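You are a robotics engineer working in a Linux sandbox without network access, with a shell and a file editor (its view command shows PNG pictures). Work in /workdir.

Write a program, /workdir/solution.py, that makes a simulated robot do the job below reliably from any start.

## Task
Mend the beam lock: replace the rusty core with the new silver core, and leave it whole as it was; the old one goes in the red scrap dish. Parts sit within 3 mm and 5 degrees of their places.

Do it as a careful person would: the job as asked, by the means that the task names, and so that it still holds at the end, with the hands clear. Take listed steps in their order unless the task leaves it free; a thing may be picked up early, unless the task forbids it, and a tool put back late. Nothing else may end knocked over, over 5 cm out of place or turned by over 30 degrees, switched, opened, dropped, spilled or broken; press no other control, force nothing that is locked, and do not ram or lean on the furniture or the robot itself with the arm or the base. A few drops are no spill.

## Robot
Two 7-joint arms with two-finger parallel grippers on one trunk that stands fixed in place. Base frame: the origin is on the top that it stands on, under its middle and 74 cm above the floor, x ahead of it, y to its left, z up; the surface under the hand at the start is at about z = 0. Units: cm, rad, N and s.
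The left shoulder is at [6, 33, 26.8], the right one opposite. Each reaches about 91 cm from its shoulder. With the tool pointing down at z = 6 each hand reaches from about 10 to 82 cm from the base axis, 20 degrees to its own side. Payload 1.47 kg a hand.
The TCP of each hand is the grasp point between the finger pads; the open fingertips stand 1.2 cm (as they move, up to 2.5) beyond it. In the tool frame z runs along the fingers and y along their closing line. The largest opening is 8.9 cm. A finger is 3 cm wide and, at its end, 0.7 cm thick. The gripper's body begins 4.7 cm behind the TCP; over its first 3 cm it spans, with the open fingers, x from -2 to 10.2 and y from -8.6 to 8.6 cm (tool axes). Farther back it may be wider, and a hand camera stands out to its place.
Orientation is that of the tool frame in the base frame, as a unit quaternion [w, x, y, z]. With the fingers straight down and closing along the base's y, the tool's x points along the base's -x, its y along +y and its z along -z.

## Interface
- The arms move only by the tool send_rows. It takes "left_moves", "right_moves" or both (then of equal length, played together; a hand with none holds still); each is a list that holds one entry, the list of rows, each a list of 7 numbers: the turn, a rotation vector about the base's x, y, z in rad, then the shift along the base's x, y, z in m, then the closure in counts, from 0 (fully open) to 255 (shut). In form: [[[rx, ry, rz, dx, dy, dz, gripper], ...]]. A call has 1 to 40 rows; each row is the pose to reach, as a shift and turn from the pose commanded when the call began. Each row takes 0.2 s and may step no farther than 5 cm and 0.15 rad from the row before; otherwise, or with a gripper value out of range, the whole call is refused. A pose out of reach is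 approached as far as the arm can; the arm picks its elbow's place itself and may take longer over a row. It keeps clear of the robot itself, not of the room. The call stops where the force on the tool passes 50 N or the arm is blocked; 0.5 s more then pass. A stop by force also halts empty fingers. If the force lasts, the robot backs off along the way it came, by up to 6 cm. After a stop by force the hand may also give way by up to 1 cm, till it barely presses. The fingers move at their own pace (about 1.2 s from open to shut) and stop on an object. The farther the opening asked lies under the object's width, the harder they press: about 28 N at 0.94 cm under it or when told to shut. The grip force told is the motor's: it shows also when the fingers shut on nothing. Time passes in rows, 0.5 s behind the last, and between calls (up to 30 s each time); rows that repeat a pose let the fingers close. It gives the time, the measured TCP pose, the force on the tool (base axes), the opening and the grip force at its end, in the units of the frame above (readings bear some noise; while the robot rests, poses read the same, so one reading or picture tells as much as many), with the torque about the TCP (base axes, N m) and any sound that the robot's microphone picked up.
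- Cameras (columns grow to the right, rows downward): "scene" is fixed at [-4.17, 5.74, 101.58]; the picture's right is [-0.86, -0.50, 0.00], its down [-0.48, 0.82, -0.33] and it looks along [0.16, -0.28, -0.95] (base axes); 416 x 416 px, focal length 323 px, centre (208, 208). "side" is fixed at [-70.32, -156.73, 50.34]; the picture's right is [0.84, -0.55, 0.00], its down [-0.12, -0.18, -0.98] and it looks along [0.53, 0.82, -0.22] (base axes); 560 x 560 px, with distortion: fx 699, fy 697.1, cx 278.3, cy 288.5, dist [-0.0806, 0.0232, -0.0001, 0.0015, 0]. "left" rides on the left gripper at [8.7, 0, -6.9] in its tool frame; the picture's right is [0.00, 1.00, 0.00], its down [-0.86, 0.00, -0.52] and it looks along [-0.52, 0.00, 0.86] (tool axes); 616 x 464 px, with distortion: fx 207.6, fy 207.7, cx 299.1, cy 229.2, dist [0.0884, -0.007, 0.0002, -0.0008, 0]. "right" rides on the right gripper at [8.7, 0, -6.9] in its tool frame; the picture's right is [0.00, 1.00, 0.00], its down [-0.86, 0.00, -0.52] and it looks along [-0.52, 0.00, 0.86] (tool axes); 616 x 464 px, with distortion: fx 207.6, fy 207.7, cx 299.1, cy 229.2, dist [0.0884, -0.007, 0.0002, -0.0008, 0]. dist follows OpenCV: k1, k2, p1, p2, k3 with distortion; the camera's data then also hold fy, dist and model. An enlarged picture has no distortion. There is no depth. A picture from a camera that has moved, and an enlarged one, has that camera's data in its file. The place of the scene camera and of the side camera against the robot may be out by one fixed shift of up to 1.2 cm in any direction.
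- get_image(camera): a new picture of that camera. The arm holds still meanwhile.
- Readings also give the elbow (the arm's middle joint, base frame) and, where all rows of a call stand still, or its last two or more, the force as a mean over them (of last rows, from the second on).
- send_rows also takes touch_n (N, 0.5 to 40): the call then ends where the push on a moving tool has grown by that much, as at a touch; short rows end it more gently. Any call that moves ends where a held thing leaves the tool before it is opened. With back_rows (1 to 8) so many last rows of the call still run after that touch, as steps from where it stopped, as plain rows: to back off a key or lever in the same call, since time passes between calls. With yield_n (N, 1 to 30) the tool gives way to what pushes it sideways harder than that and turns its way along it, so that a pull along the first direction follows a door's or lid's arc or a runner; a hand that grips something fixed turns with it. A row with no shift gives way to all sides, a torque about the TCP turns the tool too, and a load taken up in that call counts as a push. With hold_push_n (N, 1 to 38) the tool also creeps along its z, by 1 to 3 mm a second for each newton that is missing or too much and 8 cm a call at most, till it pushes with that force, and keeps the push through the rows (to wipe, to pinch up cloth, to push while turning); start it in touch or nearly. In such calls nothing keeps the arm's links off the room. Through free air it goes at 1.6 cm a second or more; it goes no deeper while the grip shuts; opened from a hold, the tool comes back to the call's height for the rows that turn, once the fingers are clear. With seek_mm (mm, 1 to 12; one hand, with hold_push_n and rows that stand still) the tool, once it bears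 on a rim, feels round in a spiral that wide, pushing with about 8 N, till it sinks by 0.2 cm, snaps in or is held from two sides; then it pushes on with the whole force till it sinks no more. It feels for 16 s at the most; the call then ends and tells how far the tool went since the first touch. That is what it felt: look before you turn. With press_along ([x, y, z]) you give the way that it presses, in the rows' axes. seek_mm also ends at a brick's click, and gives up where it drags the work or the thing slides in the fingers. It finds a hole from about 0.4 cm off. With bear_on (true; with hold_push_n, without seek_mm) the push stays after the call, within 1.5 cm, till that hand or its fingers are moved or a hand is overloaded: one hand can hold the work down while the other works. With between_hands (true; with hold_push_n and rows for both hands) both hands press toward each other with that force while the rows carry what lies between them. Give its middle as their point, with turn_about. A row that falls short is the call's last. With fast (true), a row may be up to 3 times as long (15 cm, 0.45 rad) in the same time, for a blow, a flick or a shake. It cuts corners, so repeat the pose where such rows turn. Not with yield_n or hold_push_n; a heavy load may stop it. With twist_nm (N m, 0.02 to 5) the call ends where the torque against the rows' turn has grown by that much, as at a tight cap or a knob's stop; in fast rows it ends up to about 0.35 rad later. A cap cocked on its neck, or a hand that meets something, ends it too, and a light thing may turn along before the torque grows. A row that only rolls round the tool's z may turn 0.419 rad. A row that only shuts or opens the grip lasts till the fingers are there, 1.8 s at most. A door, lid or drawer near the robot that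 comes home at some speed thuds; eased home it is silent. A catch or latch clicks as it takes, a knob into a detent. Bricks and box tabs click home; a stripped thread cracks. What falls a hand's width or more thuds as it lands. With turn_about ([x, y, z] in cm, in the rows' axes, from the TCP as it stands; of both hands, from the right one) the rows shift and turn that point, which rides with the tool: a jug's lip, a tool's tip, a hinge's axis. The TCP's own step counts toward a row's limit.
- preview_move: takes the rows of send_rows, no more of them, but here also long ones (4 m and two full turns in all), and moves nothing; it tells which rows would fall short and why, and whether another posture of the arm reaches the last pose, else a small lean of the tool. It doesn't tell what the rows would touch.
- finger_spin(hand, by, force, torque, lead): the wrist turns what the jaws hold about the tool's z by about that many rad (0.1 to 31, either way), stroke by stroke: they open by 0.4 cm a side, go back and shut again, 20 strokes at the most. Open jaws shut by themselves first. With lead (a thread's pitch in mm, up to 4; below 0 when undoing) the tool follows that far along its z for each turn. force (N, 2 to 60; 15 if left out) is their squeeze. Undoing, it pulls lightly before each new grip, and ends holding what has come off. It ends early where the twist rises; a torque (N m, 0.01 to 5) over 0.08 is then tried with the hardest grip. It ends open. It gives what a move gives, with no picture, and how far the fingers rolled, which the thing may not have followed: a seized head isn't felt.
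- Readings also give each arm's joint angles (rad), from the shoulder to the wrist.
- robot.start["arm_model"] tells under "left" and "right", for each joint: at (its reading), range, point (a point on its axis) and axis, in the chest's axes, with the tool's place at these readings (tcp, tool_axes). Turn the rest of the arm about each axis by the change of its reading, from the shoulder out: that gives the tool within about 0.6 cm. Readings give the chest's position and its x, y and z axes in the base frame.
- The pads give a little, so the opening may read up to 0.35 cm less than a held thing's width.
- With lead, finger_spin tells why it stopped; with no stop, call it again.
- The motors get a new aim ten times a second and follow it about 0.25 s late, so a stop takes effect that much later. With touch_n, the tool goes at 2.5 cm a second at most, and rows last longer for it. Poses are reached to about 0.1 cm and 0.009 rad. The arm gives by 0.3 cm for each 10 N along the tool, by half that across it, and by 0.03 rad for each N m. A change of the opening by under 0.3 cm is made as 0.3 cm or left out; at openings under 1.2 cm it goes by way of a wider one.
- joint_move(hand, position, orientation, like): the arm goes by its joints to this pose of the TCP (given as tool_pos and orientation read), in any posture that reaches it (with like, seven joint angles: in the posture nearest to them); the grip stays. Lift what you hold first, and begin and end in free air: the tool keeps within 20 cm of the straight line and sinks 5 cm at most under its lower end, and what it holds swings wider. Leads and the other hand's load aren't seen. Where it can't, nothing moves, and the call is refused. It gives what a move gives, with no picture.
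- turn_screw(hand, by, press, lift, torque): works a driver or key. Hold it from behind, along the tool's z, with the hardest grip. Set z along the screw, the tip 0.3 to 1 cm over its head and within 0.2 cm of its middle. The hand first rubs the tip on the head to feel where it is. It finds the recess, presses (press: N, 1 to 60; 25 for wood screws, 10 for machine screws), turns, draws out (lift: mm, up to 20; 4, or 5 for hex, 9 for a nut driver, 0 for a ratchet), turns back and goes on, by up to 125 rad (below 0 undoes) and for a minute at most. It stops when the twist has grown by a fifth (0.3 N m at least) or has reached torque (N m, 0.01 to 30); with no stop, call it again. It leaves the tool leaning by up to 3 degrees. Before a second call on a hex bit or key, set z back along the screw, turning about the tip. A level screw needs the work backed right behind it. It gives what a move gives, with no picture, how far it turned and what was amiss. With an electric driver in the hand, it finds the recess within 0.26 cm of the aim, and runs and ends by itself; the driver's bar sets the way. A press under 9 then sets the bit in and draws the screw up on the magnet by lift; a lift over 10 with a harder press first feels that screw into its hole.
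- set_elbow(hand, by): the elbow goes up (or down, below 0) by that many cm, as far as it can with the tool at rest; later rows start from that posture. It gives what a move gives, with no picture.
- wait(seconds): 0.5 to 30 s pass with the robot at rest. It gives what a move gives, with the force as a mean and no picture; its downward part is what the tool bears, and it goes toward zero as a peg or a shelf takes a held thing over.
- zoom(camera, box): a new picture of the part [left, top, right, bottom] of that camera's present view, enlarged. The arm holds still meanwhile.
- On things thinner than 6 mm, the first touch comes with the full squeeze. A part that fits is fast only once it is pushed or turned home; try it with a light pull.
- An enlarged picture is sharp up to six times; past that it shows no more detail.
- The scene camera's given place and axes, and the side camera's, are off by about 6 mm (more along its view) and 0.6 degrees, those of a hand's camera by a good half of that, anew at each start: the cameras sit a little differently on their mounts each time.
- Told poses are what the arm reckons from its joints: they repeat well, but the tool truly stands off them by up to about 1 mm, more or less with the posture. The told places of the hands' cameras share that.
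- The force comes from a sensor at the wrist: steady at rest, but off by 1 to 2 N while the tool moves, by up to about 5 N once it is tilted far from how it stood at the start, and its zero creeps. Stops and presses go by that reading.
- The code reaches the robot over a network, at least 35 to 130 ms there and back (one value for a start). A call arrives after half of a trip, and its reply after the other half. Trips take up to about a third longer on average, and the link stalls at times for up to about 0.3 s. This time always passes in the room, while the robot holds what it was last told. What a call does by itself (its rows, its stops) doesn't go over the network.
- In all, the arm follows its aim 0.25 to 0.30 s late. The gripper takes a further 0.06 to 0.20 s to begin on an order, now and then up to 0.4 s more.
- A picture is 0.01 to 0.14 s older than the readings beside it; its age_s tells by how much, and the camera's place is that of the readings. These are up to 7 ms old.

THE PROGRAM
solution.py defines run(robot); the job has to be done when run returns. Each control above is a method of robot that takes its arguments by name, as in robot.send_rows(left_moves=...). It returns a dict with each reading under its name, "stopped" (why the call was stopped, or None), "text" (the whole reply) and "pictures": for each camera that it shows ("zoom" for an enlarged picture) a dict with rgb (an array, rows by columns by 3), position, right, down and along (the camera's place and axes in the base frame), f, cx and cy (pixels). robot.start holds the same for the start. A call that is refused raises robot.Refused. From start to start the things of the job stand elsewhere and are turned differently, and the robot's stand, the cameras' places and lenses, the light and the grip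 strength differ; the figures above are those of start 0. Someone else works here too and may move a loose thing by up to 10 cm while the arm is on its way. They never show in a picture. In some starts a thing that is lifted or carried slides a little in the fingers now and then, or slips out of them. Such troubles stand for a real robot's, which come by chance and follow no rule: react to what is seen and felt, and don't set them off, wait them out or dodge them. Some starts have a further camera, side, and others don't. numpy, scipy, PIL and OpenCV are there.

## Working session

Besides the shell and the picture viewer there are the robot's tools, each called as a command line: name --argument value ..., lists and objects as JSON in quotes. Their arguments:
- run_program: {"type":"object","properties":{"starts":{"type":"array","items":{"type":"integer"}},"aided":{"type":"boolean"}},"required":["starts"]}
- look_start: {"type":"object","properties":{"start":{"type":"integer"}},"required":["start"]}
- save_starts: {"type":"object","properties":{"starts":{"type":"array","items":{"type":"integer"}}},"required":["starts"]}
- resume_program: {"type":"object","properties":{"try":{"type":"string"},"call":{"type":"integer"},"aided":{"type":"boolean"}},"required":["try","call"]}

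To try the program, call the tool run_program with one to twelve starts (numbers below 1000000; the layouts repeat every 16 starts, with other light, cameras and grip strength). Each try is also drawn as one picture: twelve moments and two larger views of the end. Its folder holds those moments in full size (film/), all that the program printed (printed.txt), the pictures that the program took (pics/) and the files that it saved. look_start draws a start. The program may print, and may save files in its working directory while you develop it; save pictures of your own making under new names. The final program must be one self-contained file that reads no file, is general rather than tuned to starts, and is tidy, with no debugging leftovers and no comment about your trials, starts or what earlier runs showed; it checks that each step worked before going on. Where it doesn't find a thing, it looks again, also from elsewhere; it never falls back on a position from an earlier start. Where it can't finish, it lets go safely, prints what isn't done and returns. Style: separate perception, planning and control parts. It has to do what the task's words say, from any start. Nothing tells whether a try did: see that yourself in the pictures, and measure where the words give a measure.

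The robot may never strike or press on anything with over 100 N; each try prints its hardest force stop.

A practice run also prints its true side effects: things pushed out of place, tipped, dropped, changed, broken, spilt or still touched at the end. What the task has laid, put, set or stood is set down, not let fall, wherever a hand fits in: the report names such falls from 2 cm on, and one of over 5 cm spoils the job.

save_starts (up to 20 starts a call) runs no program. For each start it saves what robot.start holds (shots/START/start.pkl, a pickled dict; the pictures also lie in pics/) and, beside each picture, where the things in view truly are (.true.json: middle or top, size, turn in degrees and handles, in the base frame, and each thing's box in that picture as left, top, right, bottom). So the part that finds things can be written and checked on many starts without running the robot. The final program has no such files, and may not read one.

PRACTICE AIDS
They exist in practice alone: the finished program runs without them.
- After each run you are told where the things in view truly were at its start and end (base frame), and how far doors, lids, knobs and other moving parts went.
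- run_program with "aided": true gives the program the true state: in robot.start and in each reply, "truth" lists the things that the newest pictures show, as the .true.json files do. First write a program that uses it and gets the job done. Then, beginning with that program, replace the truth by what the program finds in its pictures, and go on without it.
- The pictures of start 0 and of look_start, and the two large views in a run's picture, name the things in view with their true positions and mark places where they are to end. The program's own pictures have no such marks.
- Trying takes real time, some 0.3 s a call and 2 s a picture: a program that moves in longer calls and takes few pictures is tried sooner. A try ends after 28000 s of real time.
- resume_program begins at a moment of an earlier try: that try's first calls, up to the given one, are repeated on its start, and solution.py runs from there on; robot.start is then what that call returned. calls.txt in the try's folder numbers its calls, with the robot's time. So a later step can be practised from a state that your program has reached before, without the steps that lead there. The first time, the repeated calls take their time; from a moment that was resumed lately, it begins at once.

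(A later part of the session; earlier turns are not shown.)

run_program --starts '[331,332,333,334,335,336]'

```text
start 331: the program ran to its end; ended at 817 s after 588 calls; force stops 0; side effects: none; picture: runs/057_start331/film.png
truly, at the start (base frame, cm): carrier beam middle [20.9, -23.7, 4.2], turned -85.0 degrees; new silver core middle [24.2, 7.9, 1.8], turned -86.0 degrees; retaining plate middle [20.9, -23.7, 8.1], turned -85.0 degrees; ring pin middle [23.7, -23.4, 8.5], turned -85.0 degrees; blue key middle [20.9, -23.7, 8.8], turned -85.0 degrees; rusty core middle [20.9, -23.7, 6.9], turned -85.0 degrees; scrap dish top [12.8, -56.4, 0.4], turned -119.0 degrees; beam lock leaflet middle [45.8, -27.0, 13.3], turned -78.0 degrees; core stand middle [20.7, 8.7, 1.2], turned -97.0 degrees; red scrap dish middle [12.8, -56.4, 1.5], turned -119.0 degrees
truly, at the end (base frame, cm): carrier beam middle [20.9, -23.6, 4.2], turned -85.0 degrees; new silver core middle [20.9, -23.6, 6.9], turned 96.0 degrees; retaining plate middle [20.9, -23.6, 8.1], turned -85.0 degrees; ring pin middle [23.7, -23.4, 8.5], turned -85.0 degrees; blue key middle [20.9, -23.7, 8.8], turned 95.0 degrees; rusty core middle [12.8, -56.5, 2.0], turned 157.0 degrees; scrap dish top [12.8, -56.4, 0.4], turned -119.0 degrees; beam lock leaflet middle [45.8, -27.0, 13.3], turned -78.0 degrees
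The new core is in the lock, the lock is whole again, and the rusty core is in the scrap dish.

start 332: the program ran to its end; ended at 735 s after 559 calls; force stops 0; side effects: none; picture: runs/057_start332/film.png
truly, at the start (base frame, cm): carrier beam middle [21.7, -24.9, 4.2], turned -80.0 degrees; new silver core middle [26.1, 8.6, 0.9], turned -84.0 degrees; retaining plate middle [21.7, -24.9, 8.1], turned -80.0 degrees; ring pin middle [24.5, -24.4, 8.5], turned -80.0 degrees; blue key middle [21.7, -24.9, 8.8], turned -80.0 degrees; rusty core middle [21.7, -24.9, 6.9], turned -80.0 degrees; scrap dish top [14.9, -55.3, 0.4], turned -66.0 degrees; beam lock leaflet middle [44.9, -29.6, 13.3], turned -98.0 degrees; red scrap dish middle [14.9, -55.3, 1.5], turned -66.0 degrees; core stand middle [17.0, 5.9, 1.2], turned -105.0 degrees
truly, at the end (base frame, cm): carrier beam middle [21.7, -24.9, 4.2], turned -80.0 degrees; new silver core middle [21.7, -24.9, 6.9], turned 102.0 degrees; retaining plate middle [21.7, -24.9, 8.1], turned -80.0 degrees; ring pin middle [24.5, -24.4, 8.5], turned -80.0 degrees; blue key middle [21.7, -24.9, 8.8], turned -80.0 degrees; rusty core middle [15.2, -55.3, 2.0], turned 125.0 degrees; scrap dish top [14.9, -55.3, 0.4], turned -66.0 degrees; beam lock leaflet middle [44.9, -29.6, 13.3], turned -98.0 degrees
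The new core is in the lock, the lock is whole again, and the rusty core is in the scrap dish.

start 333: the program ran to its end; ended at 1044 s after 758 calls; force stops 0; side effects: none; picture: runs/057_start333/film.png
truly, at the start (base frame, cm): carrier beam middle [20.1, 17.5, 4.2], turned -96.0 degrees; new silver core middle [21.8, 56.3, 0.9], turned 111.0 degrees; retaining plate middle [20.1, 17.5, 8.1], turned -96.0 degrees; ring pin middle [22.9, 17.2, 8.5], turned -96.0 degrees; blue key middle [20.1, 17.5, 8.8], turned -96.0 degrees; rusty core middle [20.1, 17.5, 6.9], turned -96.0 degrees; scrap dish top [20.2, -13.5, 0.4], turned -63.0 degrees; beam lock leaflet middle [43.3, 11.1, 13.3], turned -102.0 degrees; core stand middle [17.6, 48.9, 1.2], turned -100.0 degrees; red scrap dish middle [20.2, -13.5, 1.5], turned -63.0 degrees
truly, at the end (base frame, cm): carrier beam middle [20.1, 17.5, 4.2], turned -96.0 degrees; new silver core middle [20.1, 17.5, 6.9], turned -94.0 degrees; retaining plate middle [20.1, 17.5, 8.1], turned -96.0 degrees; ring pin middle [22.9, 17.2, 8.5], turned -96.0 degrees; blue key middle [20.1, 17.5, 8.8], turned -95.0 degrees; rusty core middle [20.1, -13.6, 2.0], turned 21.0 degrees; scrap dish top [20.2, -13.5, 0.4], turned -63.0 degrees; beam lock leaflet middle [43.3, 11.1, 13.3], turned -102.0 degrees; green t-shirt middle [31.3, -44.7, 4.1], its own corners (two of the hem, then the upper outer ends) [[44.4, -44.8, 0.3], [29.7, -47.1, 0.2], [41.0, -34.2, 0.1], [39.8, -51.4, 0.1]], the middle of its top edge [18.3, -42.1, 0.8], 13% lying open
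The new core is in the lock, the lock is whole again, and the rusty core is in the scrap dish.

start 334: the program ran to its end; ended at 710 s after 559 calls; force stops 0; side effects: none; picture: runs/057_start334/film.png
truly, at the start (base frame, cm): carrier beam middle [15.6, -3.8, 4.2], turned -88.0 degrees; new silver core middle [21.1, 35.0, 0.8], turned -98.0 degrees; retaining plate middle [15.6, -3.8, 8.1], turned -88.0 degrees; ring pin middle [18.4, -3.7, 8.5], turned -88.0 degrees; blue key middle [15.6, -3.8, 8.8], turned -88.0 degrees; scrap dish top [20.8, -34.8, 0.4], turned -97.0 degrees; beam lock leaflet middle [39.9, 0.4, 13.3], turned -81.0 degrees; red scrap dish middle [20.8, -34.8, 1.5], turned -97.0 degrees; green t-shirt middle [31.3, -64.7, 4.1], its own corners (two of the hem, then the upper outer ends) [[44.4, -64.8, 0.3], [29.7, -67.1, 0.2], [41.0, -54.2, 0.1], [39.8, -71.4, 0.1]], the middle of its top edge [18.3, -62.1, 0.8], 13% lying open; core stand middle [18.5, 26.5, 1.2], turned -90.0 degrees
truly, at the end (base frame, cm): carrier beam middle [15.6, -3.8, 4.2], turned -88.0 degrees; new silver core middle [15.6, -3.8, 6.9], turned -88.0 degrees; retaining plate middle [15.6, -3.8, 8.1], turned -88.0 degrees; ring pin middle [18.4, -3.6, 8.5], turned -88.0 degrees; blue key middle [15.6, -3.7, 8.8], turned -87.0 degrees; rusty core middle [20.8, -34.8, 2.0], turned -5.0 degrees; scrap dish top [20.8, -34.8, 0.4], turned -97.0 degrees
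The new core is in the lock, the lock is whole again, and the rusty core is in the scrap dish.

start 335: the program ran to its end; ended at 857 s after 574 calls; force stops 0; side effects: none; picture: runs/057_start335/film.png
truly, at the start (base frame, cm): carrier beam middle [18.4, 6.0, 4.2], turned -77.0 degrees; new silver core middle [19.2, 43.4, 1.8], turned -32.0 degrees; retaining plate middle [18.4, 6.0, 8.1], turned -77.0 degrees; ring pin middle [21.1, 6.6, 8.5], turned -77.0 degrees; blue key middle [18.4, 6.0, 8.8], turned -77.0 degrees; scrap dish top [20.5, -27.7, 0.4], turned -71.0 degrees; beam lock leaflet middle [43.7, 10.8, 13.3], turned -103.0 degrees; core stand middle [18.7, 37.2, 1.2], turned -82.0 degrees
truly, at the end (base frame, cm): carrier beam middle [18.4, 6.0, 4.2], turned -77.0 degrees; new silver core middle [18.4, 6.0, 6.9], turned -77.0 degrees; retaining plate middle [18.4, 6.0, 8.1], turned -78.0 degrees; ring pin middle [21.1, 6.6, 8.5], turned -77.0 degrees; blue key middle [18.4, 6.0, 8.8], turned 102.0 degrees; rusty core middle [20.6, -27.5, 2.0], turned 32.0 degrees; scrap dish top [20.5, -27.7, 0.4], turned -71.0 degrees; beam lock leaflet middle [43.7, 10.8, 13.3], turned -103.0 degrees
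The new core is in the lock, the lock is whole again, and the rusty core is in the scrap dish.

start 336: the program ran to its end; ended at 757 s after 548 calls; force stops 0; side effects: none; picture: runs/057_start336/film.png
truly, at the start (base frame, cm): carrier beam middle [23.3, -23.7, 4.2], turned -94.0 degrees; new silver core middle [19.4, 15.8, 0.9], turned 140.0 degrees; retaining plate middle [23.3, -23.7, 8.1], turned -94.0 degrees; ring pin middle [26.1, -23.8, 8.5], turned -94.0 degrees; blue key middle [23.3, -23.7, 8.8], turned -94.0 degrees; rusty core middle [23.3, -23.7, 6.9], turned -94.0 degrees; scrap dish top [15.0, -55.0, 0.4], turned -97.0 degrees; beam lock leaflet middle [45.4, -29.0, 13.3], turned -102.0 degrees; core stand middle [19.2, 6.6, 1.2], turned -100.0 degrees; red scrap dish middle [15.0, -55.0, 1.5], turned -97.0 degrees; green t-shirt middle [31.3, -84.7, 4.1], its own corners (two of the hem, then the upper outer ends) [[44.4, -84.8, 0.3], [29.7, -87.1, 0.2], [41.0, -74.2, 0.1], [39.8, -91.4, 0.1]], the middle of its top edge [18.3, -82.1, 0.8], 13% lying open
truly, at the end (base frame, cm): carrier beam middle [23.3, -23.6, 4.2], turned -94.0 degrees; new silver core middle [23.3, -23.6, 6.9], turned 87.0 degrees; retaining plate middle [23.3, -23.6, 8.1], turned -94.0 degrees; ring pin middle [26.1, -23.8, 8.5], turned -94.0 degrees; blue key middle [23.3, -23.6, 8.8], turned -94.0 degrees; rusty core middle [15.1, -55.0, 2.0], turned 170.0 degrees; scrap dish top [15.0, -55.0, 0.4], turned -97.0 degrees; beam lock leaflet middle [45.4, -29.0, 13.3], turned -102.0 degrees
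The new core is in the lock, the lock is whole again, and the rusty core is in the scrap dish.
```

```bash
cd /workdir; cat src/e_job.py | grep -v "^\s*log(" 
```

```text
# =============================================================================
# The job
# =============================================================================

class Job:
    MOST_MISHAPS = 14
    SURVEY_HEIGHT = 37.0
    SURVEY_PLACES = [(25, -12), (25, 12), (25, -42), (25, 42), (30, -27), (30, 27), (30, 0)]

    # Where to try for a hole, along the tool's x and y; along x the camera is less sure of the part's place.
    POKES = 0.14 * np.array([[0, 0], [1, 0], [-1, 0], [0, 1], [0, -1], [2, 0], [-2, 0], [1, 1], [-1, -1],
                             [1, -1], [-1, 1], [3, 0], [-3, 0], [0, 2], [0, -2]])
    LEANS = (0.09, -0.09, 0.18, -0.18)

    def __init__(self, robot):
        self.scene = Scene()
        self.room = Room(self.scene)
        self.planner = Planner(robot.start, self.room)
        self.eyes = Eyes(robot, self.scene)
        self.rig = Rig(robot, self.planner)
        self.hands = self.rig.hands
        self.mishaps = 0        # in the present step
        self.memories = []      # how the table looked before the work: hand, posture, pose, views
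        self.first_points = []  # of the parts as they were then

    def steps(self):
        scene = self.scene
        return [("find the lock, the stand, the dish and the new core", self.survey),
                ("take the key out", lambda: self.park(scene.key)),
                ("take the ring pin out", lambda: self.park(scene.pin)),
                ("take the plate off", lambda: self.park(scene.plate)),
                ("put the rusty core in the scrap dish", self.scrap),
                ("fit the new core", lambda: self.fit(scene.new_core)),
                ("fit the plate", lambda: self.fit(scene.plate)),
                ("fit the ring pin", lambda: self.fit(scene.pin)),
                ("fit the key", lambda: self.fit(scene.key)),
                ("take the hands away", self.withdraw)]

    def do(self):
        """Does the steps in their order. Gives the names of those that aren't done, and why."""
        steps = self.steps()
        for k, (name, step) in enumerate(steps):
            try:
                self.attempt(step)
            except (Failure, self.rig.robot.Refused, ValueError) as trouble:
                self.give_up()
                return [name for name, _ in steps[k:]], trouble
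        return [], None

    def give_up(self):
        """Sets down what the hands hold and takes them away, as far as that can be done."""
        for step in [functools.partial(self.let_go, hand) for hand in self.hands.values()] + [self.withdraw]:
            with contextlib.suppress(Failure, self.rig.robot.Refused):
                self.attempt(step)

    def attempt(self, step):
        """Does a step. After a mishap it begins anew, from where things then are."""
        self.planner.dead_ends.clear()
        self.planner.misses.clear()
        self.mishaps = 0
        while True:
            try:
                return step()
            except (Failure, self.rig.robot.Refused) as trouble:
                self.mishaps += 4 if isinstance(trouble, Missing) else 1
                if self.mishaps > self.MOST_MISHAPS:
                    raise

    # ---- looking

    def survey(self):
        scene = self.scene
        for hand in self.hands.values():
            self.room.widen(hand.arm.balls(hand.joints, hand.opening)[0], 5)
            if hand.pose.pos[2] < self.SURVEY_HEIGHT:
                hand.slide((self.SURVEY_HEIGHT - hand.pose.pos[2]) * UP, 3)
        fixtures = [scene.lock, scene.leaflet, scene.stand, scene.dish]
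        for place in self.SURVEY_PLACES:
            x, y = place + self.planner.random.normal(0, 3, 2) * bool(self.mishaps)
            missing = [thing for thing in fixtures if thing.pose is None]
            hand = self.hands["left" if place[1] > 0 else "right"]
            if hand.side not in self.eyes.mounts or (missing and y + 15 < self.room.high[1]):
                hand.travel([Pose([x, y, self.SURVEY_HEIGHT], DOWN)])
                if hand.side not in self.eyes.mounts:
                    self.calibrate(hand)
                for thing in missing:
                    if self.eyes.discover(hand, thing, np.array([x, y, 0]), 28) and thing is scene.lock:
                        self.room.widen(thing.pose.pos, 60)
        for thing in fixtures:
            if thing.pose is None:
                raise Failure(f"the {thing.name} isn't seen")
        self.find(scene.new_core, scene.stand.pose.pos)
        self.remember()

    def remember(self):
        """Takes pictures of the whole table, by which to tell later where something has fallen."""
        self.first_points, self.memories = self.scene.parts_points(), []
        for hand, aside in zip(self.hands.values(), (22, -22)):
            hand.set_opening(0)
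            with contextlib.suppress(NoWay):
                hand.travel([Pose([25, self.scene.lock.pose.pos[1] + aside, self.SURVEY_HEIGHT], DOWN).turned(Y, 0.25)])
                self.memories.append((hand, hand.joints, hand.pose, self.eyes.overview(hand)))

    def changes(self, near):
        """Takes those pictures again. Gives the places where something new shows."""
        pairs = []
        for hand, joints, pose, views in self.memories:
            hand.set_opening(0)
            hand.other.rest()
            if hand.go_by_joints(joints):
                hand.settle(pose)
                pairs += zip(views, self.eyes.overview(hand))
        return self.eyes.changes(pairs, self.first_points + self.scene.parts_points(), near)

    def calibrate(self, hand):
        """Shows a camera its own fingers, against another background if the first won't do."""
        level = hand.aim
        for lean in (0, 0.35):
            hand.move(level.turned(Y, lean))
            sights = []
            for opening in (7.5, 4.5, 1.5):
                hand.set_opening(opening)
                sights += self.eyes.finger_sights(hand)
            hand.set_opening(7.5)
            hand.move(level)
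            if self.eyes.calibrate(hand.side, sights):
                return
        raise Failure(f"the {hand.side} camera doesn't make out its fingers")

    def look_down(self, point, height):
        """Takes a camera over a point; one on a hand that holds something is used as it is. Gives that hand."""
        for left in (2, 1, 0):
            hand, tool = self.planner.lookout(point, height, [hand for hand in self.hands.values() if hand.part]
                                              or self.hands.values())
            if not hand.part:
                hand.set_opening(7.5)
            with contextlib.suppress(NoWay if left else ()):
                hand.travel([tool])
                return hand

    def find(self, thing, near):
        """Looks for a thing in one place after another."""
        for point, height, radius, least in self.looks(thing, near):
            aside = self.planner.random.normal(0, radius / 4, 3) * (self.mishaps > 1)   # so that no look repeats one
            with contextlib.suppress(NoWay):
                if self.sight(self.look_down(point + aside, height), thing, point, radius, least):
                    return
        raise Missing(f"the {thing.name} isn't seen")

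    def looks(self, thing, near):
        """Where to look: around a point, where the table has changed, and all over the table.

        Each look has its point, its height, its radius and the support from which a suspect is examined."""
        yield near, 26, 12, Eyes.LIKELY
        if isinstance(thing, Part) and self.memories:
            for point in self.changes(near)[:5]:
                yield point, point[2] + 20, 6, Eyes.POSSIBLE
        middle = self.scene.lock.pose.pos[1]
        elsewhere = [np.array([x, middle + aside, 0]) for x in (20, 40, 58) for aside in (0, -24, 24, -46, 46)]
        for point in sorted(elsewhere, key=lambda point: np.linalg.norm(point - near) + point[0] / 2):
            yield point, 33, 15, Eyes.LIKELY

    def sight(self, hand, thing, point, radius, least=Eyes.LIKELY):
        """Looks for a thing within a radius of a point, and from near at what may be it. Tells whether it is there."""
        if not isinstance(thing, Part):
            return self.eyes.discover(hand, thing, point * [1, 1, 0], radius)
        suspects = self.eyes.suspects(hand, thing, point * [1, 1, 0], radius)
        if suspects and suspects[0][1] > Eyes.CERTAIN and self.scene.lies_free(thing, suspects[0][0]):
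            thing.put(suspects[0][0])
            return True
        for _ in range(2):
            if not suspects or suspects[0][1] < least:
                break
            spot = suspects[0][0](thing.spot)
            here = [pose for pose, _ in suspects if np.linalg.norm((pose(thing.spot) - spot)[:2]) < 3]
            if self.examine(thing, here[:3]):
                return True
            suspects = [entry for entry in suspects if entry[0] not in here]
        return False

    def examine(self, part, guesses):
        """Looks from two sides at a place where a part may lie. Tells whether it does."""
        middle = guesses[0]([0, 0, part.length / 2])
        hand = self.look_down(middle, max(middle[2] + 13, 17))
        views = [self.eyes.view(hand, middle, 1.5 * part.size, [part])]
        hand.travel([self.planner.second_look(hand, middle)])
        views.append(self.eyes.view(hand, middle, 1.5 * part.size, [part]))
        return self.eyes.resolve(views, part, guesses)

    def recover(self, part):
        """Finds a part that has gone missing: in a socket near where it last was, or lying about."""
        for thing in (self.scene.lock, self.scene.stand, self.scene.dish):      # these may have been pushed
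            if self.mishaps > 1 and (thing is self.scene.lock or np.linalg.norm(thing.pose.pos - part.trace) < 15):
                self.check(self.look_down(thing.pose.pos, 19), thing)
        for socket in filter(None, (part.home, part.berth)):
            seat = socket.base.pose @ socket.seats[0]
            if np.linalg.norm((seat.pos - part.trace)[:2]) < 3:
                hand = self.look_down(seat.pos, 19)
                self.eyes.locate(hand, socket.base)
                if (self.eyes.measure_seat(hand, part, socket, socket.seats[0], Eyes.SURE)
                        or self.examine(part, [seat.shifted(socket.depth / 2 * UP)])):
                    return
        self.find(part, part.trace)

    def check(self, hand, thing, at=None):
        """Measures a thing from near. If it isn't there, finds it and has the step begin anew."""
        if not self.eyes.locate(hand, thing, at):
            if isinstance(thing, Part):
                thing.lose()
            else:
                self.find(thing, thing.pose.pos)
            raise Failure(f"the {thing.name} is not where it was")

    # ---- the steps

    def park(self, part):
        """Takes a part off the lock and puts it in its hole in the stand, or on the table."""
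        if part.pose is None:
            self.recover(part)
        if part.base is self.scene.stand or (part.base is None and part.pose.pos[2] < 2):
            return
        seats = [part.berth.base.pose @ seat for seat in part.berth.seats] if part.berth else []
        seats = [seat for seat in seats if self.planner.reaches(part, seat)]
        hand = self.fetch(part, seats, False)
        if seats and hand.hold is Hold.HEAD:
            self.insert(hand, part.berth)
        else:
            self.lay_aside(hand)

    def scrap(self):
        part, dish = self.scene.old_core, self.scene.dish

        def in_dish():
            return np.all(np.abs(dish.pose.local(part.pose(part.spot))) < [6.3, 4.8, 3.5])

        if part.pose is None:
            self.recover(part)
        if part.base is None and in_dish() and not (part.fallen and self.mishaps < self.MOST_MISHAPS / 2):
            return
        places = [Pose([x, y, 0.4], spin(UP, yaw)) for x, y in ((0, 0), (-2, -1), (2, 1), (2, -1), (-2, 1))
                  for yaw in np.arange(4) * np.pi / 2]
        hand = self.fetch(part, [dish.pose @ place for place in places[:4]], False)
        tools = [Pose(place.pos + 5 * UP, place.rot @ hand.slant) for place in places]
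        tool = tools[self.carry(hand, [dish.pose @ tool for tool in tools], 8)]
        self.check(hand, dish)
        self.set_down(hand, dish.pose @ tool, 0.4)
        self.check(self.look_down(dish.pose.pos, 19), dish)
        if not in_dish():
            raise Failure(f"the {part.name} lies beside the dish")

    def fit(self, part):
        socket = part.home
        hand = self.fetch(part, [socket.base.pose @ seat for seat in socket.seats], True)
        self.insert(hand, socket)

    def withdraw(self):
        for hand in self.hands.values():
            hand.rest()

    def let_go(self, hand):
        if hand.part:
            self.lay_aside(hand)

    # ---- taking

    def fetch(self, part, targets, by_its_head):
        """Gets a part into a hand, and gives that hand. If it can't be taken as needed, lays it elsewhere first."""
        for _ in range(12):
            if part.pose is None:
                self.recover(part)
            elif part.base in self.hands.values():
                if part.base.hold is Hold.HEAD or not by_its_head:
                    return part.base
                if part.base.hold is Hold.END:
                    self.hand_over(part)
                else:
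                    self.lay_aside(part.base)
            elif grip := part.upright and self.planner.top_grip(part, targets):
                self.take(part, *grip)
            elif part.base:
                raise Failure(f"no hand reaches the {part.name}")
            else:
                self.pick_up(part, by_its_head)
        raise Failure(f"the {part.name} can't be taken as it is needed")

    def take(self, part, side, grip, later):
        """Takes an upright part by its head, and draws it out."""
        hand, base = self.hands[side], part.base
        hand.set_opening(part.width + (1.5 if base else SPARE_OPENING))
        hand.travel(approach(self.planner.tool_at(part, grip)), later)
        if base is self.scene.stand:
            self.check(hand, base, part.local(2 * UP))
            self.confirm(hand, part, part.berth)
        else:
            self.check(hand, base or part)
        self.close_on(hand, part, self.planner.tool_at(part, grip), Hold.HEAD)
        self.rig.sounds, zero = "", hand.force  # dev
        hand.move(hand.aim @ Pose([0, 0, -1.2]), 0.15)
        hand.slide((HOVER - 1.2) * UP)
        if base is self.scene.stand:
            self.eyes.measure_hold(hand, sure_of_height=True)

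    def pick_up(self, part, to_hand_over):
        """Takes a part that lies about, or shoves it out of a spot that is too tight for that."""
        plan = self.planner.loose_grip(part, to_hand_over)
        if plan.rank < -0.9:
            plan = max(plan, self.planner.shove(part), key=lambda plan: plan.rank)
        if not plan.side:
            raise Failure(f"no hand gets at the {part.name}")
        hand, before, middle = self.hands[plan.side], part.pose, part.middle
        hand.set_opening(max(plan.opening, 2.2))
        hand.travel(plan.poses)
        if self.planner.blindness(hand.pose, part.middle) < 0.35:
            self.check(hand, part)
        distance, angle = before.gap(part.pose)
        if distance > 0.8 or angle > 0.25:      # then the plan is made anew
            return
        moved = Pose(part.middle, spin(UP, rotvec(part.pose.rot @ before.rot.T)[2])) @ Pose(-middle)
        tools = [moved @ pose for pose in plan.poses[1:]]
        hand.set_opening(plan.opening)
        if plan.hold:
            self.close_on(hand, part, tools[0], plan.hold)
            hand.slide(self.planner.way_out(hand))
        else:
            self.shove(hand, part, *tools)

    def shove(self, hand, part, begin, end):
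        self.planner.misses.append(begin)
        hand.settle(begin.shifted(3 * UP))
        if hand.move(begin, 0.25, touch_n=5):
            hand.move(end, 0.3, touch_n=6)
        hand.move(hand.pose.shifted(HOVER * UP))
        part.lose()

    def close_on(self, hand, part, tool, hold):
        opening = hand.opening
        if hold is Hold.BODY:
            least, most = part.thinnest - 0.1, opening - 0.3
        else:
            width = part.stem_width(tool.rot[:, 1]) if hold is Hold.END else part.width
            least, most = 0.86 * width - 0.06, 1.14 * width + 0.06
        hand.settle(tool @ Pose([0, 0, -3]))
        thin = hold is not Hold.HEAD and part.width < 1      # then the fingertips feel for the ground
        hand.move(tool.shifted(-0.35 * thin * UP), 0.3, touch_n=5)
        if hand.stopped and hand.pose.pos[2] < tool.pos[2] + 0.3:
            hand.move(hand.pose.shifted(0.04 * UP))
        if hand.stopped or not hand.grasp(part, hold, least, most):
            hand.set_opening(opening)
            hand.move(tool @ Pose([0, 0, -HOVER]))
            self.planner.misses.append(tool)
            if not part.base:
                self.check(hand, part)
            raise Failure(f"the fingers missed the {part.name}")

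    def hand_over(self, part):
        """The hand that holds a part by its end holds it out, and the other takes it by its head."""
        giver = part.base
        taker, opening = giver.other, part.width + 1.3
        giver.travel([self.planner.offer(giver)])
        taker.set_opening(opening)
        tool = self.planner.head_grip(part, giver.pose)
        taker.travel([tool @ Pose([0, 0, -5]), tool], beside_other=True)
        giver.hold = Hold.BODY      # if this fails, the part is to be set down and taken anew
        if not self.eyes.measure_offer(taker, part):
            raise Failure(f"the {part.name} isn't seen in the {giver.side} hand")
        tool = self.planner.head_grip(part, giver.pose, tool)
        taker.settle(tool @ Pose([0, 0, -2.5]))
        if not (taker.move(tool, 0.3, touch_n=6)
                and taker.grasp(part, Hold.HEAD, part.width - 0.15, part.width + 0.15)):
            taker.set_opening(opening)
            taker.move(tool @ Pose([0, 0, -5]))
            raise Failure(f"the {taker.side} hand missed the {part.name}")
        giver.release(giver.width + 1.5)
        giver.move(giver.aim @ Pose([0, 0, -7]))
        taker.move(taker.aim @ Pose([0, 0, -2]))
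        self.eyes.measure_hold(taker, sure_of_height=True)

    # ---- putting

    def carry(self, hand, tools, height):
        """Takes the held part to a height over one of some poses, the first ones rather than the last. Gives its index.

        If the arm gets to none, the part is laid aside, where the other hand can take it."""
        for _ in range(3):
            best = np.argmax([self.planner.ease(hand, approach(tool)) - 0.1 * np.linalg.norm(tool.pos - tools[0].pos)
                              for tool in tools])
            with contextlib.suppress(NoWay):
                hand.travel(approach(tools[best], height))
                return best
        part = hand.part
        self.lay_aside(hand)
        raise Failure(f"the {hand.side} arm can't take the {part.name} to its place")

    def lay_aside(self, hand):
        """Sets the held part down on a bare spot of the table."""
        part = hand.part
        tool = self.planner.bare_spot(hand, part.size)
        hand.travel(approach(tool, 9))
        patch = plumb(tool, (tool @ part.local)([0, 0, part.length / 2])).shifted(-tool.pos[2] * UP)
        if not self.eyes.is_bare(hand, patch, [0.8 * part.size, 3.2]):
            self.room.fixed.append(box(patch.pos, [2, 2, 2]))
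            raise Failure("the spot on the table is taken")
        self.set_down(hand, tool, 0)

    def set_down(self, hand, tool, ground):
        """Lowers the held part at a pose of the tool until it touches the ground, lets go and sees where it lies."""
        part = hand.part
        tips = [[x, 0, fingertip(hand.opening)] for x in (-1.3, 1.3)]
        lowest = tool(np.vstack([part.local(part.shape.points), tips]))[:, 2].min()
        tool = tool.shifted((ground - lowest) * UP)
        if hand.move(tool.shifted(1.8 * UP), 0.5, touch_n=5):
            hand.move(tool.shifted(-1.0 * UP), 0.1, touch_n=4)
        if hand.pose.pos[2] > tool.pos[2] + 1.6 + 0.3 * self.mishaps:      # the part may have slid down in the fingers
            hand.move(tool.shifted(HOVER * UP))
            raise Failure(f"something is in the way of the {part.name}")
        hand.move(hand.pose.shifted(0.03 * UP))
        hand.release(hand.width + 1.2)
        hand.slide((HOVER + 3) * UP)
        hand.set_opening(7.5)
        part.lose()
        if not self.sight(hand, part, part.trace, 5):
            raise Failure(f"the {part.name} isn't seen where it was set down")

    def insert(self, hand, socket):
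        """Puts the held part into a socket, and sees that it sits there."""
        part, base = hand.part, socket.base
        seat = socket.seats[self.carry(hand, [base.pose @ seat @ part.local.inverse() for seat in socket.seats],
                                       socket.depth + 4.5)]
        self.check(hand, base, seat(socket.depth * UP))
        if not self.eyes.measure_hold(hand, sure_of_height=False):
            self.eyes.measure_hold(hand, sure_of_height=True)
        zero, self.rig.sounds = hand.force, ""
        floor = self.enter(hand, base.pose @ seat, socket.depth).pos[2] - 0.7
        snaps = socket is part.home
        if snaps:
            hand.press(18, zero, floor)
        if part.round and not self.rig.snapped:
            self.find_keyway(hand, zero, floor)
        hand.release(part.width + 1.3)
        part.put(seat, base)
        hand.aim = hand.pose
        hand.slide(3.4 * UP)
        if snaps and not self.rig.snapped:
            self.press_home(hand, part)
        hand.move(plumb(hand.aim, hand.aim.pos).shifted(3 * UP))
        hand.set_opening(part.width + 2)
        self.check(hand, base, seat(socket.depth * UP))
        self.confirm(hand, part, socket)
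        if snaps:
            off = seat.inverse() @ part.local
            sits = np.linalg.norm(off.pos) < 0.4 and np.all(np.abs(rotvec(off.rot)) < [0.1, 0.1, 0.07])
            if not (sits and self.rig.snapped):
                raise Failure(f"the {part.name} isn't home")
            part.put(seat, base)

    def confirm(self, hand, part, socket):
        seat = min(socket.seats, key=lambda seat: seat.gap(part.local)[1])
        if not self.eyes.measure_seat(hand, part, socket, seat, Eyes.LIKELY):
            part.lose()
            raise Failure(f"the {part.name} isn't in the {socket.base.name}")

    def enter(self, hand, seat, depth):
        """Lowers the held part into a hole. Gives the tool's pose at the seat.

        Where the part meets the rim, it is tried around there; where it jams part way, at other leans."""
        part, pokes, gauged, jammed = hand.part, [(aside, 0) for aside in self.POKES], False, False
        while pokes:
            aside, lean = pokes.pop(0)
            tool = seat @ Pose(part.local.pos, spin(Y, lean) @ part.local.rot).inverse() @ Pose([*aside, 0])
            hand.settle(tool.shifted((depth + (0.5 if gauged else 1.0)) * UP), 0.05)
            touched = hand.feel_down(tool.pos[2] - 0.8)
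            short = hand.pose.pos[2] - tool.pos[2]
            if touched and short < depth / 2:
                return tool
            hand.slide((depth + 0.8 - min(short, depth)) * UP, 0.3)
            if not touched:
                break
            if not jammed and short < depth - 0.5:
                pokes, jammed = [(aside, lean) for lean in self.LEANS] + pokes, True
            elif not gauged and short > depth - 0.2:    # the rim tells how far the part sticks out of the fingers
                part.local = part.local.shifted(min(short - depth, 1) * UP)
                hand.slide(3 * UP)
                self.eyes.measure_hold(hand, sure_of_height=True)
                pokes, gauged, jammed = [(aside, 0) for aside in self.POKES], True, False
        hand.slide(4 * UP)
        hand.hold = Hold.BODY       # it is to be set down and taken anew
        raise Failure(f"the {part.name} doesn't find its hole")

    def find_keyway(self, hand, zero, floor):
        """Turns a core to and fro under a light push until its lugs catch in their slots, then pushes again."""
        first, axis = hand.pose.shifted(-0.15 * UP), Pose(hand.part.pose.pos)
        for angles in (np.arange(0, 0.2, 0.02), np.arange(0.18, -0.2, -0.02), np.arange(-0.18, 0.01, 0.02)):
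            if not hand.play([nudged(first, axis, [0, 0, 0, 0, 0, angle]) for angle in angles], twist_nm=0.1):
                hand.move(nudged(hand.aim, axis, [0, 0, 0, 0, 0, 2 * (angles[0] - angles[1])]))
                break
        hand.press(18, zero, floor)

    def press_home(self, hand, part):
        """Presses on top of a part with the fingertips; on the plate, to either side of the core."""
        opening = 1.6 if part is self.scene.plate else 0
        top = part.pose((part.length + fingertip(opening)) * UP)
        top = plumb(Pose(top, hand.aim.rot), top)
        hand.set_opening(opening)
        hand.settle(top.shifted(1.5 * UP))
        zero = hand.force
        if hand.feel_down(top.pos[2] - 0.6):
            hand.press(38, zero, top.pos[2] - 0.6)
        hand.move(top.shifted(3 * UP))


def run(robot):
    undone, trouble = Job(robot).do()
    if undone:
        print(f"Stopped because {trouble}. Not done: {'; '.join(undone)}.")
    else:
        print("The new core is in the lock, the lock is whole again, and the rusty core is in the scrap dish.")
```

```bash
cd /workdir; cat src/b2_models.py; grep -c . runs/057_start331/printed.txt; cat runs/057_start331/printed.txt runs/057_start335/printed.txt
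```

```text
# =============================================================================
# Perception: what the things look like
# =============================================================================

def slab(half_thickness, *profile):
    """The edges of a flat piece that stands in the x-z plane, from its half widths at some heights."""
    contour = np.array([[-x, 0, z] for x, z in profile[::-1]] + [[x, 0, z] for x, z in profile])
    normals, half = unit(np.cross(np.diff(contour, axis=0), Y)), half_thickness * Y
    sides = [(a + s * half, b + s * half, s * Y, normal)
             for a, b, normal in zip(contour, contour[1:], normals) for s in (-1, 1)]
    end = [(a - half, a + half, one, two) for a, one, two in zip(contour[1:], normals, normals[1:]) if a[2] < 0.3]
    return sides + end


def hoop(radius, wire, z):
    """A ring of wire that stands in the x-z plane."""
    around, over = (angles.ravel() for angles in np.meshgrid(np.arange(96) * np.pi / 48, np.arange(12) * np.pi / 6))

    def normal(around, over):
        return np.c_[np.cos(over) * np.cos(around), np.sin(over), np.cos(over) * np.sin(around)]

    points = radius * normal(around, 0 * over) + wire * normal(around, over) + z * UP
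    along, across = (Shape(points, unit(np.cross(*pair)), np.stack(pair, 1), np.zeros(len(points), bool), [])
                     for pair in [(normal(around, over - 0.26), normal(around, over + 0.26)),
                                  (normal(around - 0.033, over + 0.01), normal(around + 0.033, over + 0.01))])
    return along + across


def turned_part(*profile):
    """A round solid about the z axis, from its radii at some heights."""
    return np.vstack([circle(radius, z) for radius, z in profile])


HOUSING = prism(oblong(2.8, 4.7, 0.7, 7.5), 4.7)
BEAM = np.vstack([oblong(19.8, half_width, 0.3, z) for half_width, z in ((3.5, 0.1), (5.45, 2.4), (5.45, 3.6))])
BEAM_SHAPE = Shape.of([BEAM, HOUSING], spacing=0.4)

HOUSING_SHAPE = Shape.of(
    [HOUSING]
    + [prism(oblong(1.3, 1.4, 0.2, 7.7, y=y), 7.5) for y in (-2.8, 2.8)]
    + [np.vstack([prism(circle(0.3, 8.25, x, -3), 7.7), circle(0.2, 8.35, x, -3)]) for x in (-0.8, 0.8)],
    [circle(0.22, 7.7, y=2.8), circle(0.72, 7.5)])

PLATE_HOLES = [circle(0.86, 0), circle(0.22, 0, y=2.8), circle(0.4, 0, -0.8, -3), circle(0.4, 0, 0.8, -3)]
PLATE_SHAPE = (Shape.of([prism(oblong(1.68, 4.18, 0.6, 0.78), 0)], [hole + 0.8 * UP for hole in PLATE_HOLES])
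               + Shape.of(rims=PLATE_HOLES).at(Pose(rot=DOWN)))

PLATE_LETTERS = grid(1, 0.1) * [1.1, 0.25, 0] + [0, -1.6, 0.8]      # where its upper side bears a word

CORE_BARREL = Shape.of(
    [turned_part((0.45, 0), (0.61, 0.15), (0.61, 0.41)), turned_part((0.61, 0.55), (0.61, 2.2)),
     turned_part((0.95, 2.2), (0.95, 2.4)), turned_part((0.755, 2.4), (0.755, 3.12), (0.68, 3.2))], spacing=0.06)

WAFER = np.array([[-0.21, 0.61, 0], [0.21, 0.61, 0], [0.21, 0.61, 0.09], [-0.21, 0.61, 0.09]])

CORE_SLOT = Shape.of(rims=[oblong(0.39, 0.121, 0.005, 3.2)], spacing=0.04)

CORE_SHAPE = CORE_BARREL + CORE_SLOT + Shape.of(
    [cuboid((0.55 * s, 0.95 * s), (-0.14, 0.14), (1.92, 2.2)) for s in (-1, 1)],
    lines=[(*WAFER[[k - 1, k]] * [1, s, 1] + z * UP, s * Y)
           for s in (-1, 1) for z in (0.745, 0.995, 1.245, 1.495) for k in range(4)], spacing=0.06)

KEY_SHAPE = Shape.of(
    [np.vstack([cuboid((inset - x, x - inset), (-y, y), (4 - z + inset, 4 + z - inset))
                for x, z in ((0.68, 1.28), (1.18, 0.78)) for inset, y in ((0.0, 0.18), (0.03, 0.27), (0.1, 0.3))])],
    lines=slab(0.1, (0.12, 0.0), (0.35, 0.25), (0.26, 0.52), (0.34, 0.82), (0.25, 1.1), (0.31, 1.42), (0.25, 1.7),
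               (0.35, 2.0), (0.35, 2.35), (0.65, 2.35), (0.65, 2.7)), spacing=0.04)

PIN_SHAFT = Shape.of([turned_part((0.06, 0.0), (0.11, 0.12), (0.11, 2.3)), turned_part((0.36, 2.3), (0.36, 2.55))],
                     spacing=0.03)
PIN_SHAPE = PIN_SHAFT + hoop(0.95, 0.115, 3.58)

# Seen from the plane of its ring, the pin shows only the ring's outer side.
PIN_EDGE_ON = PIN_SHAFT + Shape.of(
    [turned_part(*[(0.95 + 0.115 * np.cos(over), 0.115 * np.sin(over)) for over in np.arange(-3, 4) * np.pi / 6])],
    spacing=0.03).at(Pose([0, 0, 3.58], spin(X, np.pi / 2)))

STAND_BLOCKS = [(1.6, 1.2, 2.3, 3.4, -2.0), (1.0, 1.0, 2.3, 3.4, 3.0), (1.6, 1.6, 2.1, -3.2, -2.0)]

STAND_SHAPE = (
    Shape.of([prism(oblong(6.47, 5.47, 0.1, 0.87), 0)], spacing=0.3)
    + Shape.of([prism(oblong(a, b, 0.2, top, x, y), 0.9) for a, b, top, x, y in STAND_BLOCKS],
               [oblong(0.45, 0.18, 0.01, 2.3, 3.4, -2), circle(0.25, 2.3, 3.4, 3), circle(0.7, 2.1, -3.2, -2)]))

DISH_SHAPE = Shape.of(rims=[oblong(6.42, 4.95, 1.0, 2.97)], spacing=0.2)

# The leaflet's sheet leans back from its lower edge. Its lower half is looked for, with the lines between its panels.
SHEET = Pose(rot=spin(X, -0.47))
LEAFLET_SHAPE = Shape.of(
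    lines=[(SHEET([x, 0, 0.9]), SHEET([x, 0, 14.5]), SHEET(-Y)) for x in (-21.0, -10.0, 5.0, 21.0)]
    + [(SHEET([-20.0, 0, z]), SHEET([20.0, 0, z]), SHEET(-Y)) for z in (0.1, 14.5)], spacing=0.3)
LEAFLET_SHAPE.hulls += Shape.of([SHEET(cuboid((-21, 21), (0.1, 0.5), (0, 30)))]).hulls


def finger_lines(opening):
    """Edges of the two fingers that stand out against the background, in the tool frame."""
    tip, lines = fingertip(opening), []
    for s in (-1, 1):
        inner, outer = s * opening / 2, s * (opening / 2 + 0.694)
        lines += [([-1.437, inner, tip - 2.7], [-1.437, inner, tip - 0.5], X),
                  ([-1.1, inner, tip - 0.189], [1.1, inner, tip - 0.189], X),
                  ([1.62, outer, tip - 0.9], [1.62, outer, tip - 0.35], X),
                  ([1.57, outer - s * 0.12, tip - 0.255], [1.57, outer - s * 0.38, tip - 0.255], X)]
    return Shape.of(lines=lines, spacing=0.05)


@functools.lru_cache
def gripper_shape(opening):
    """Solids that cover the gripper, in the tool frame."""
    half, tip, solids = opening / 2, fingertip(opening), [cuboid((-2.5, 3.2), (-5, 5), (-14, -4.2))]
    for s in (-1, 1):
        solids += [cuboid((-1.55, 1.7), (s * (half - 0.03), s * (half + 0.8)), (tip - 5.5, tip - 0.15)),
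                   np.vstack([cuboid((-1.6, 1.7), (s * (half + 0.2), s * (half + 1.8)), [tip - 2.2]),
                              cuboid((-1.9, 1.9), (s * 1.0, s * (4.5 + 0.6 * half)), [-5])])]
    return Shape.of(solids, spacing=0.6)
1
The new core is in the lock, the lock is whole again, and the rusty core is in the scrap dish.
The new core is in the lock, the lock is whole again, and the rusty core is in the scrap dish.
```

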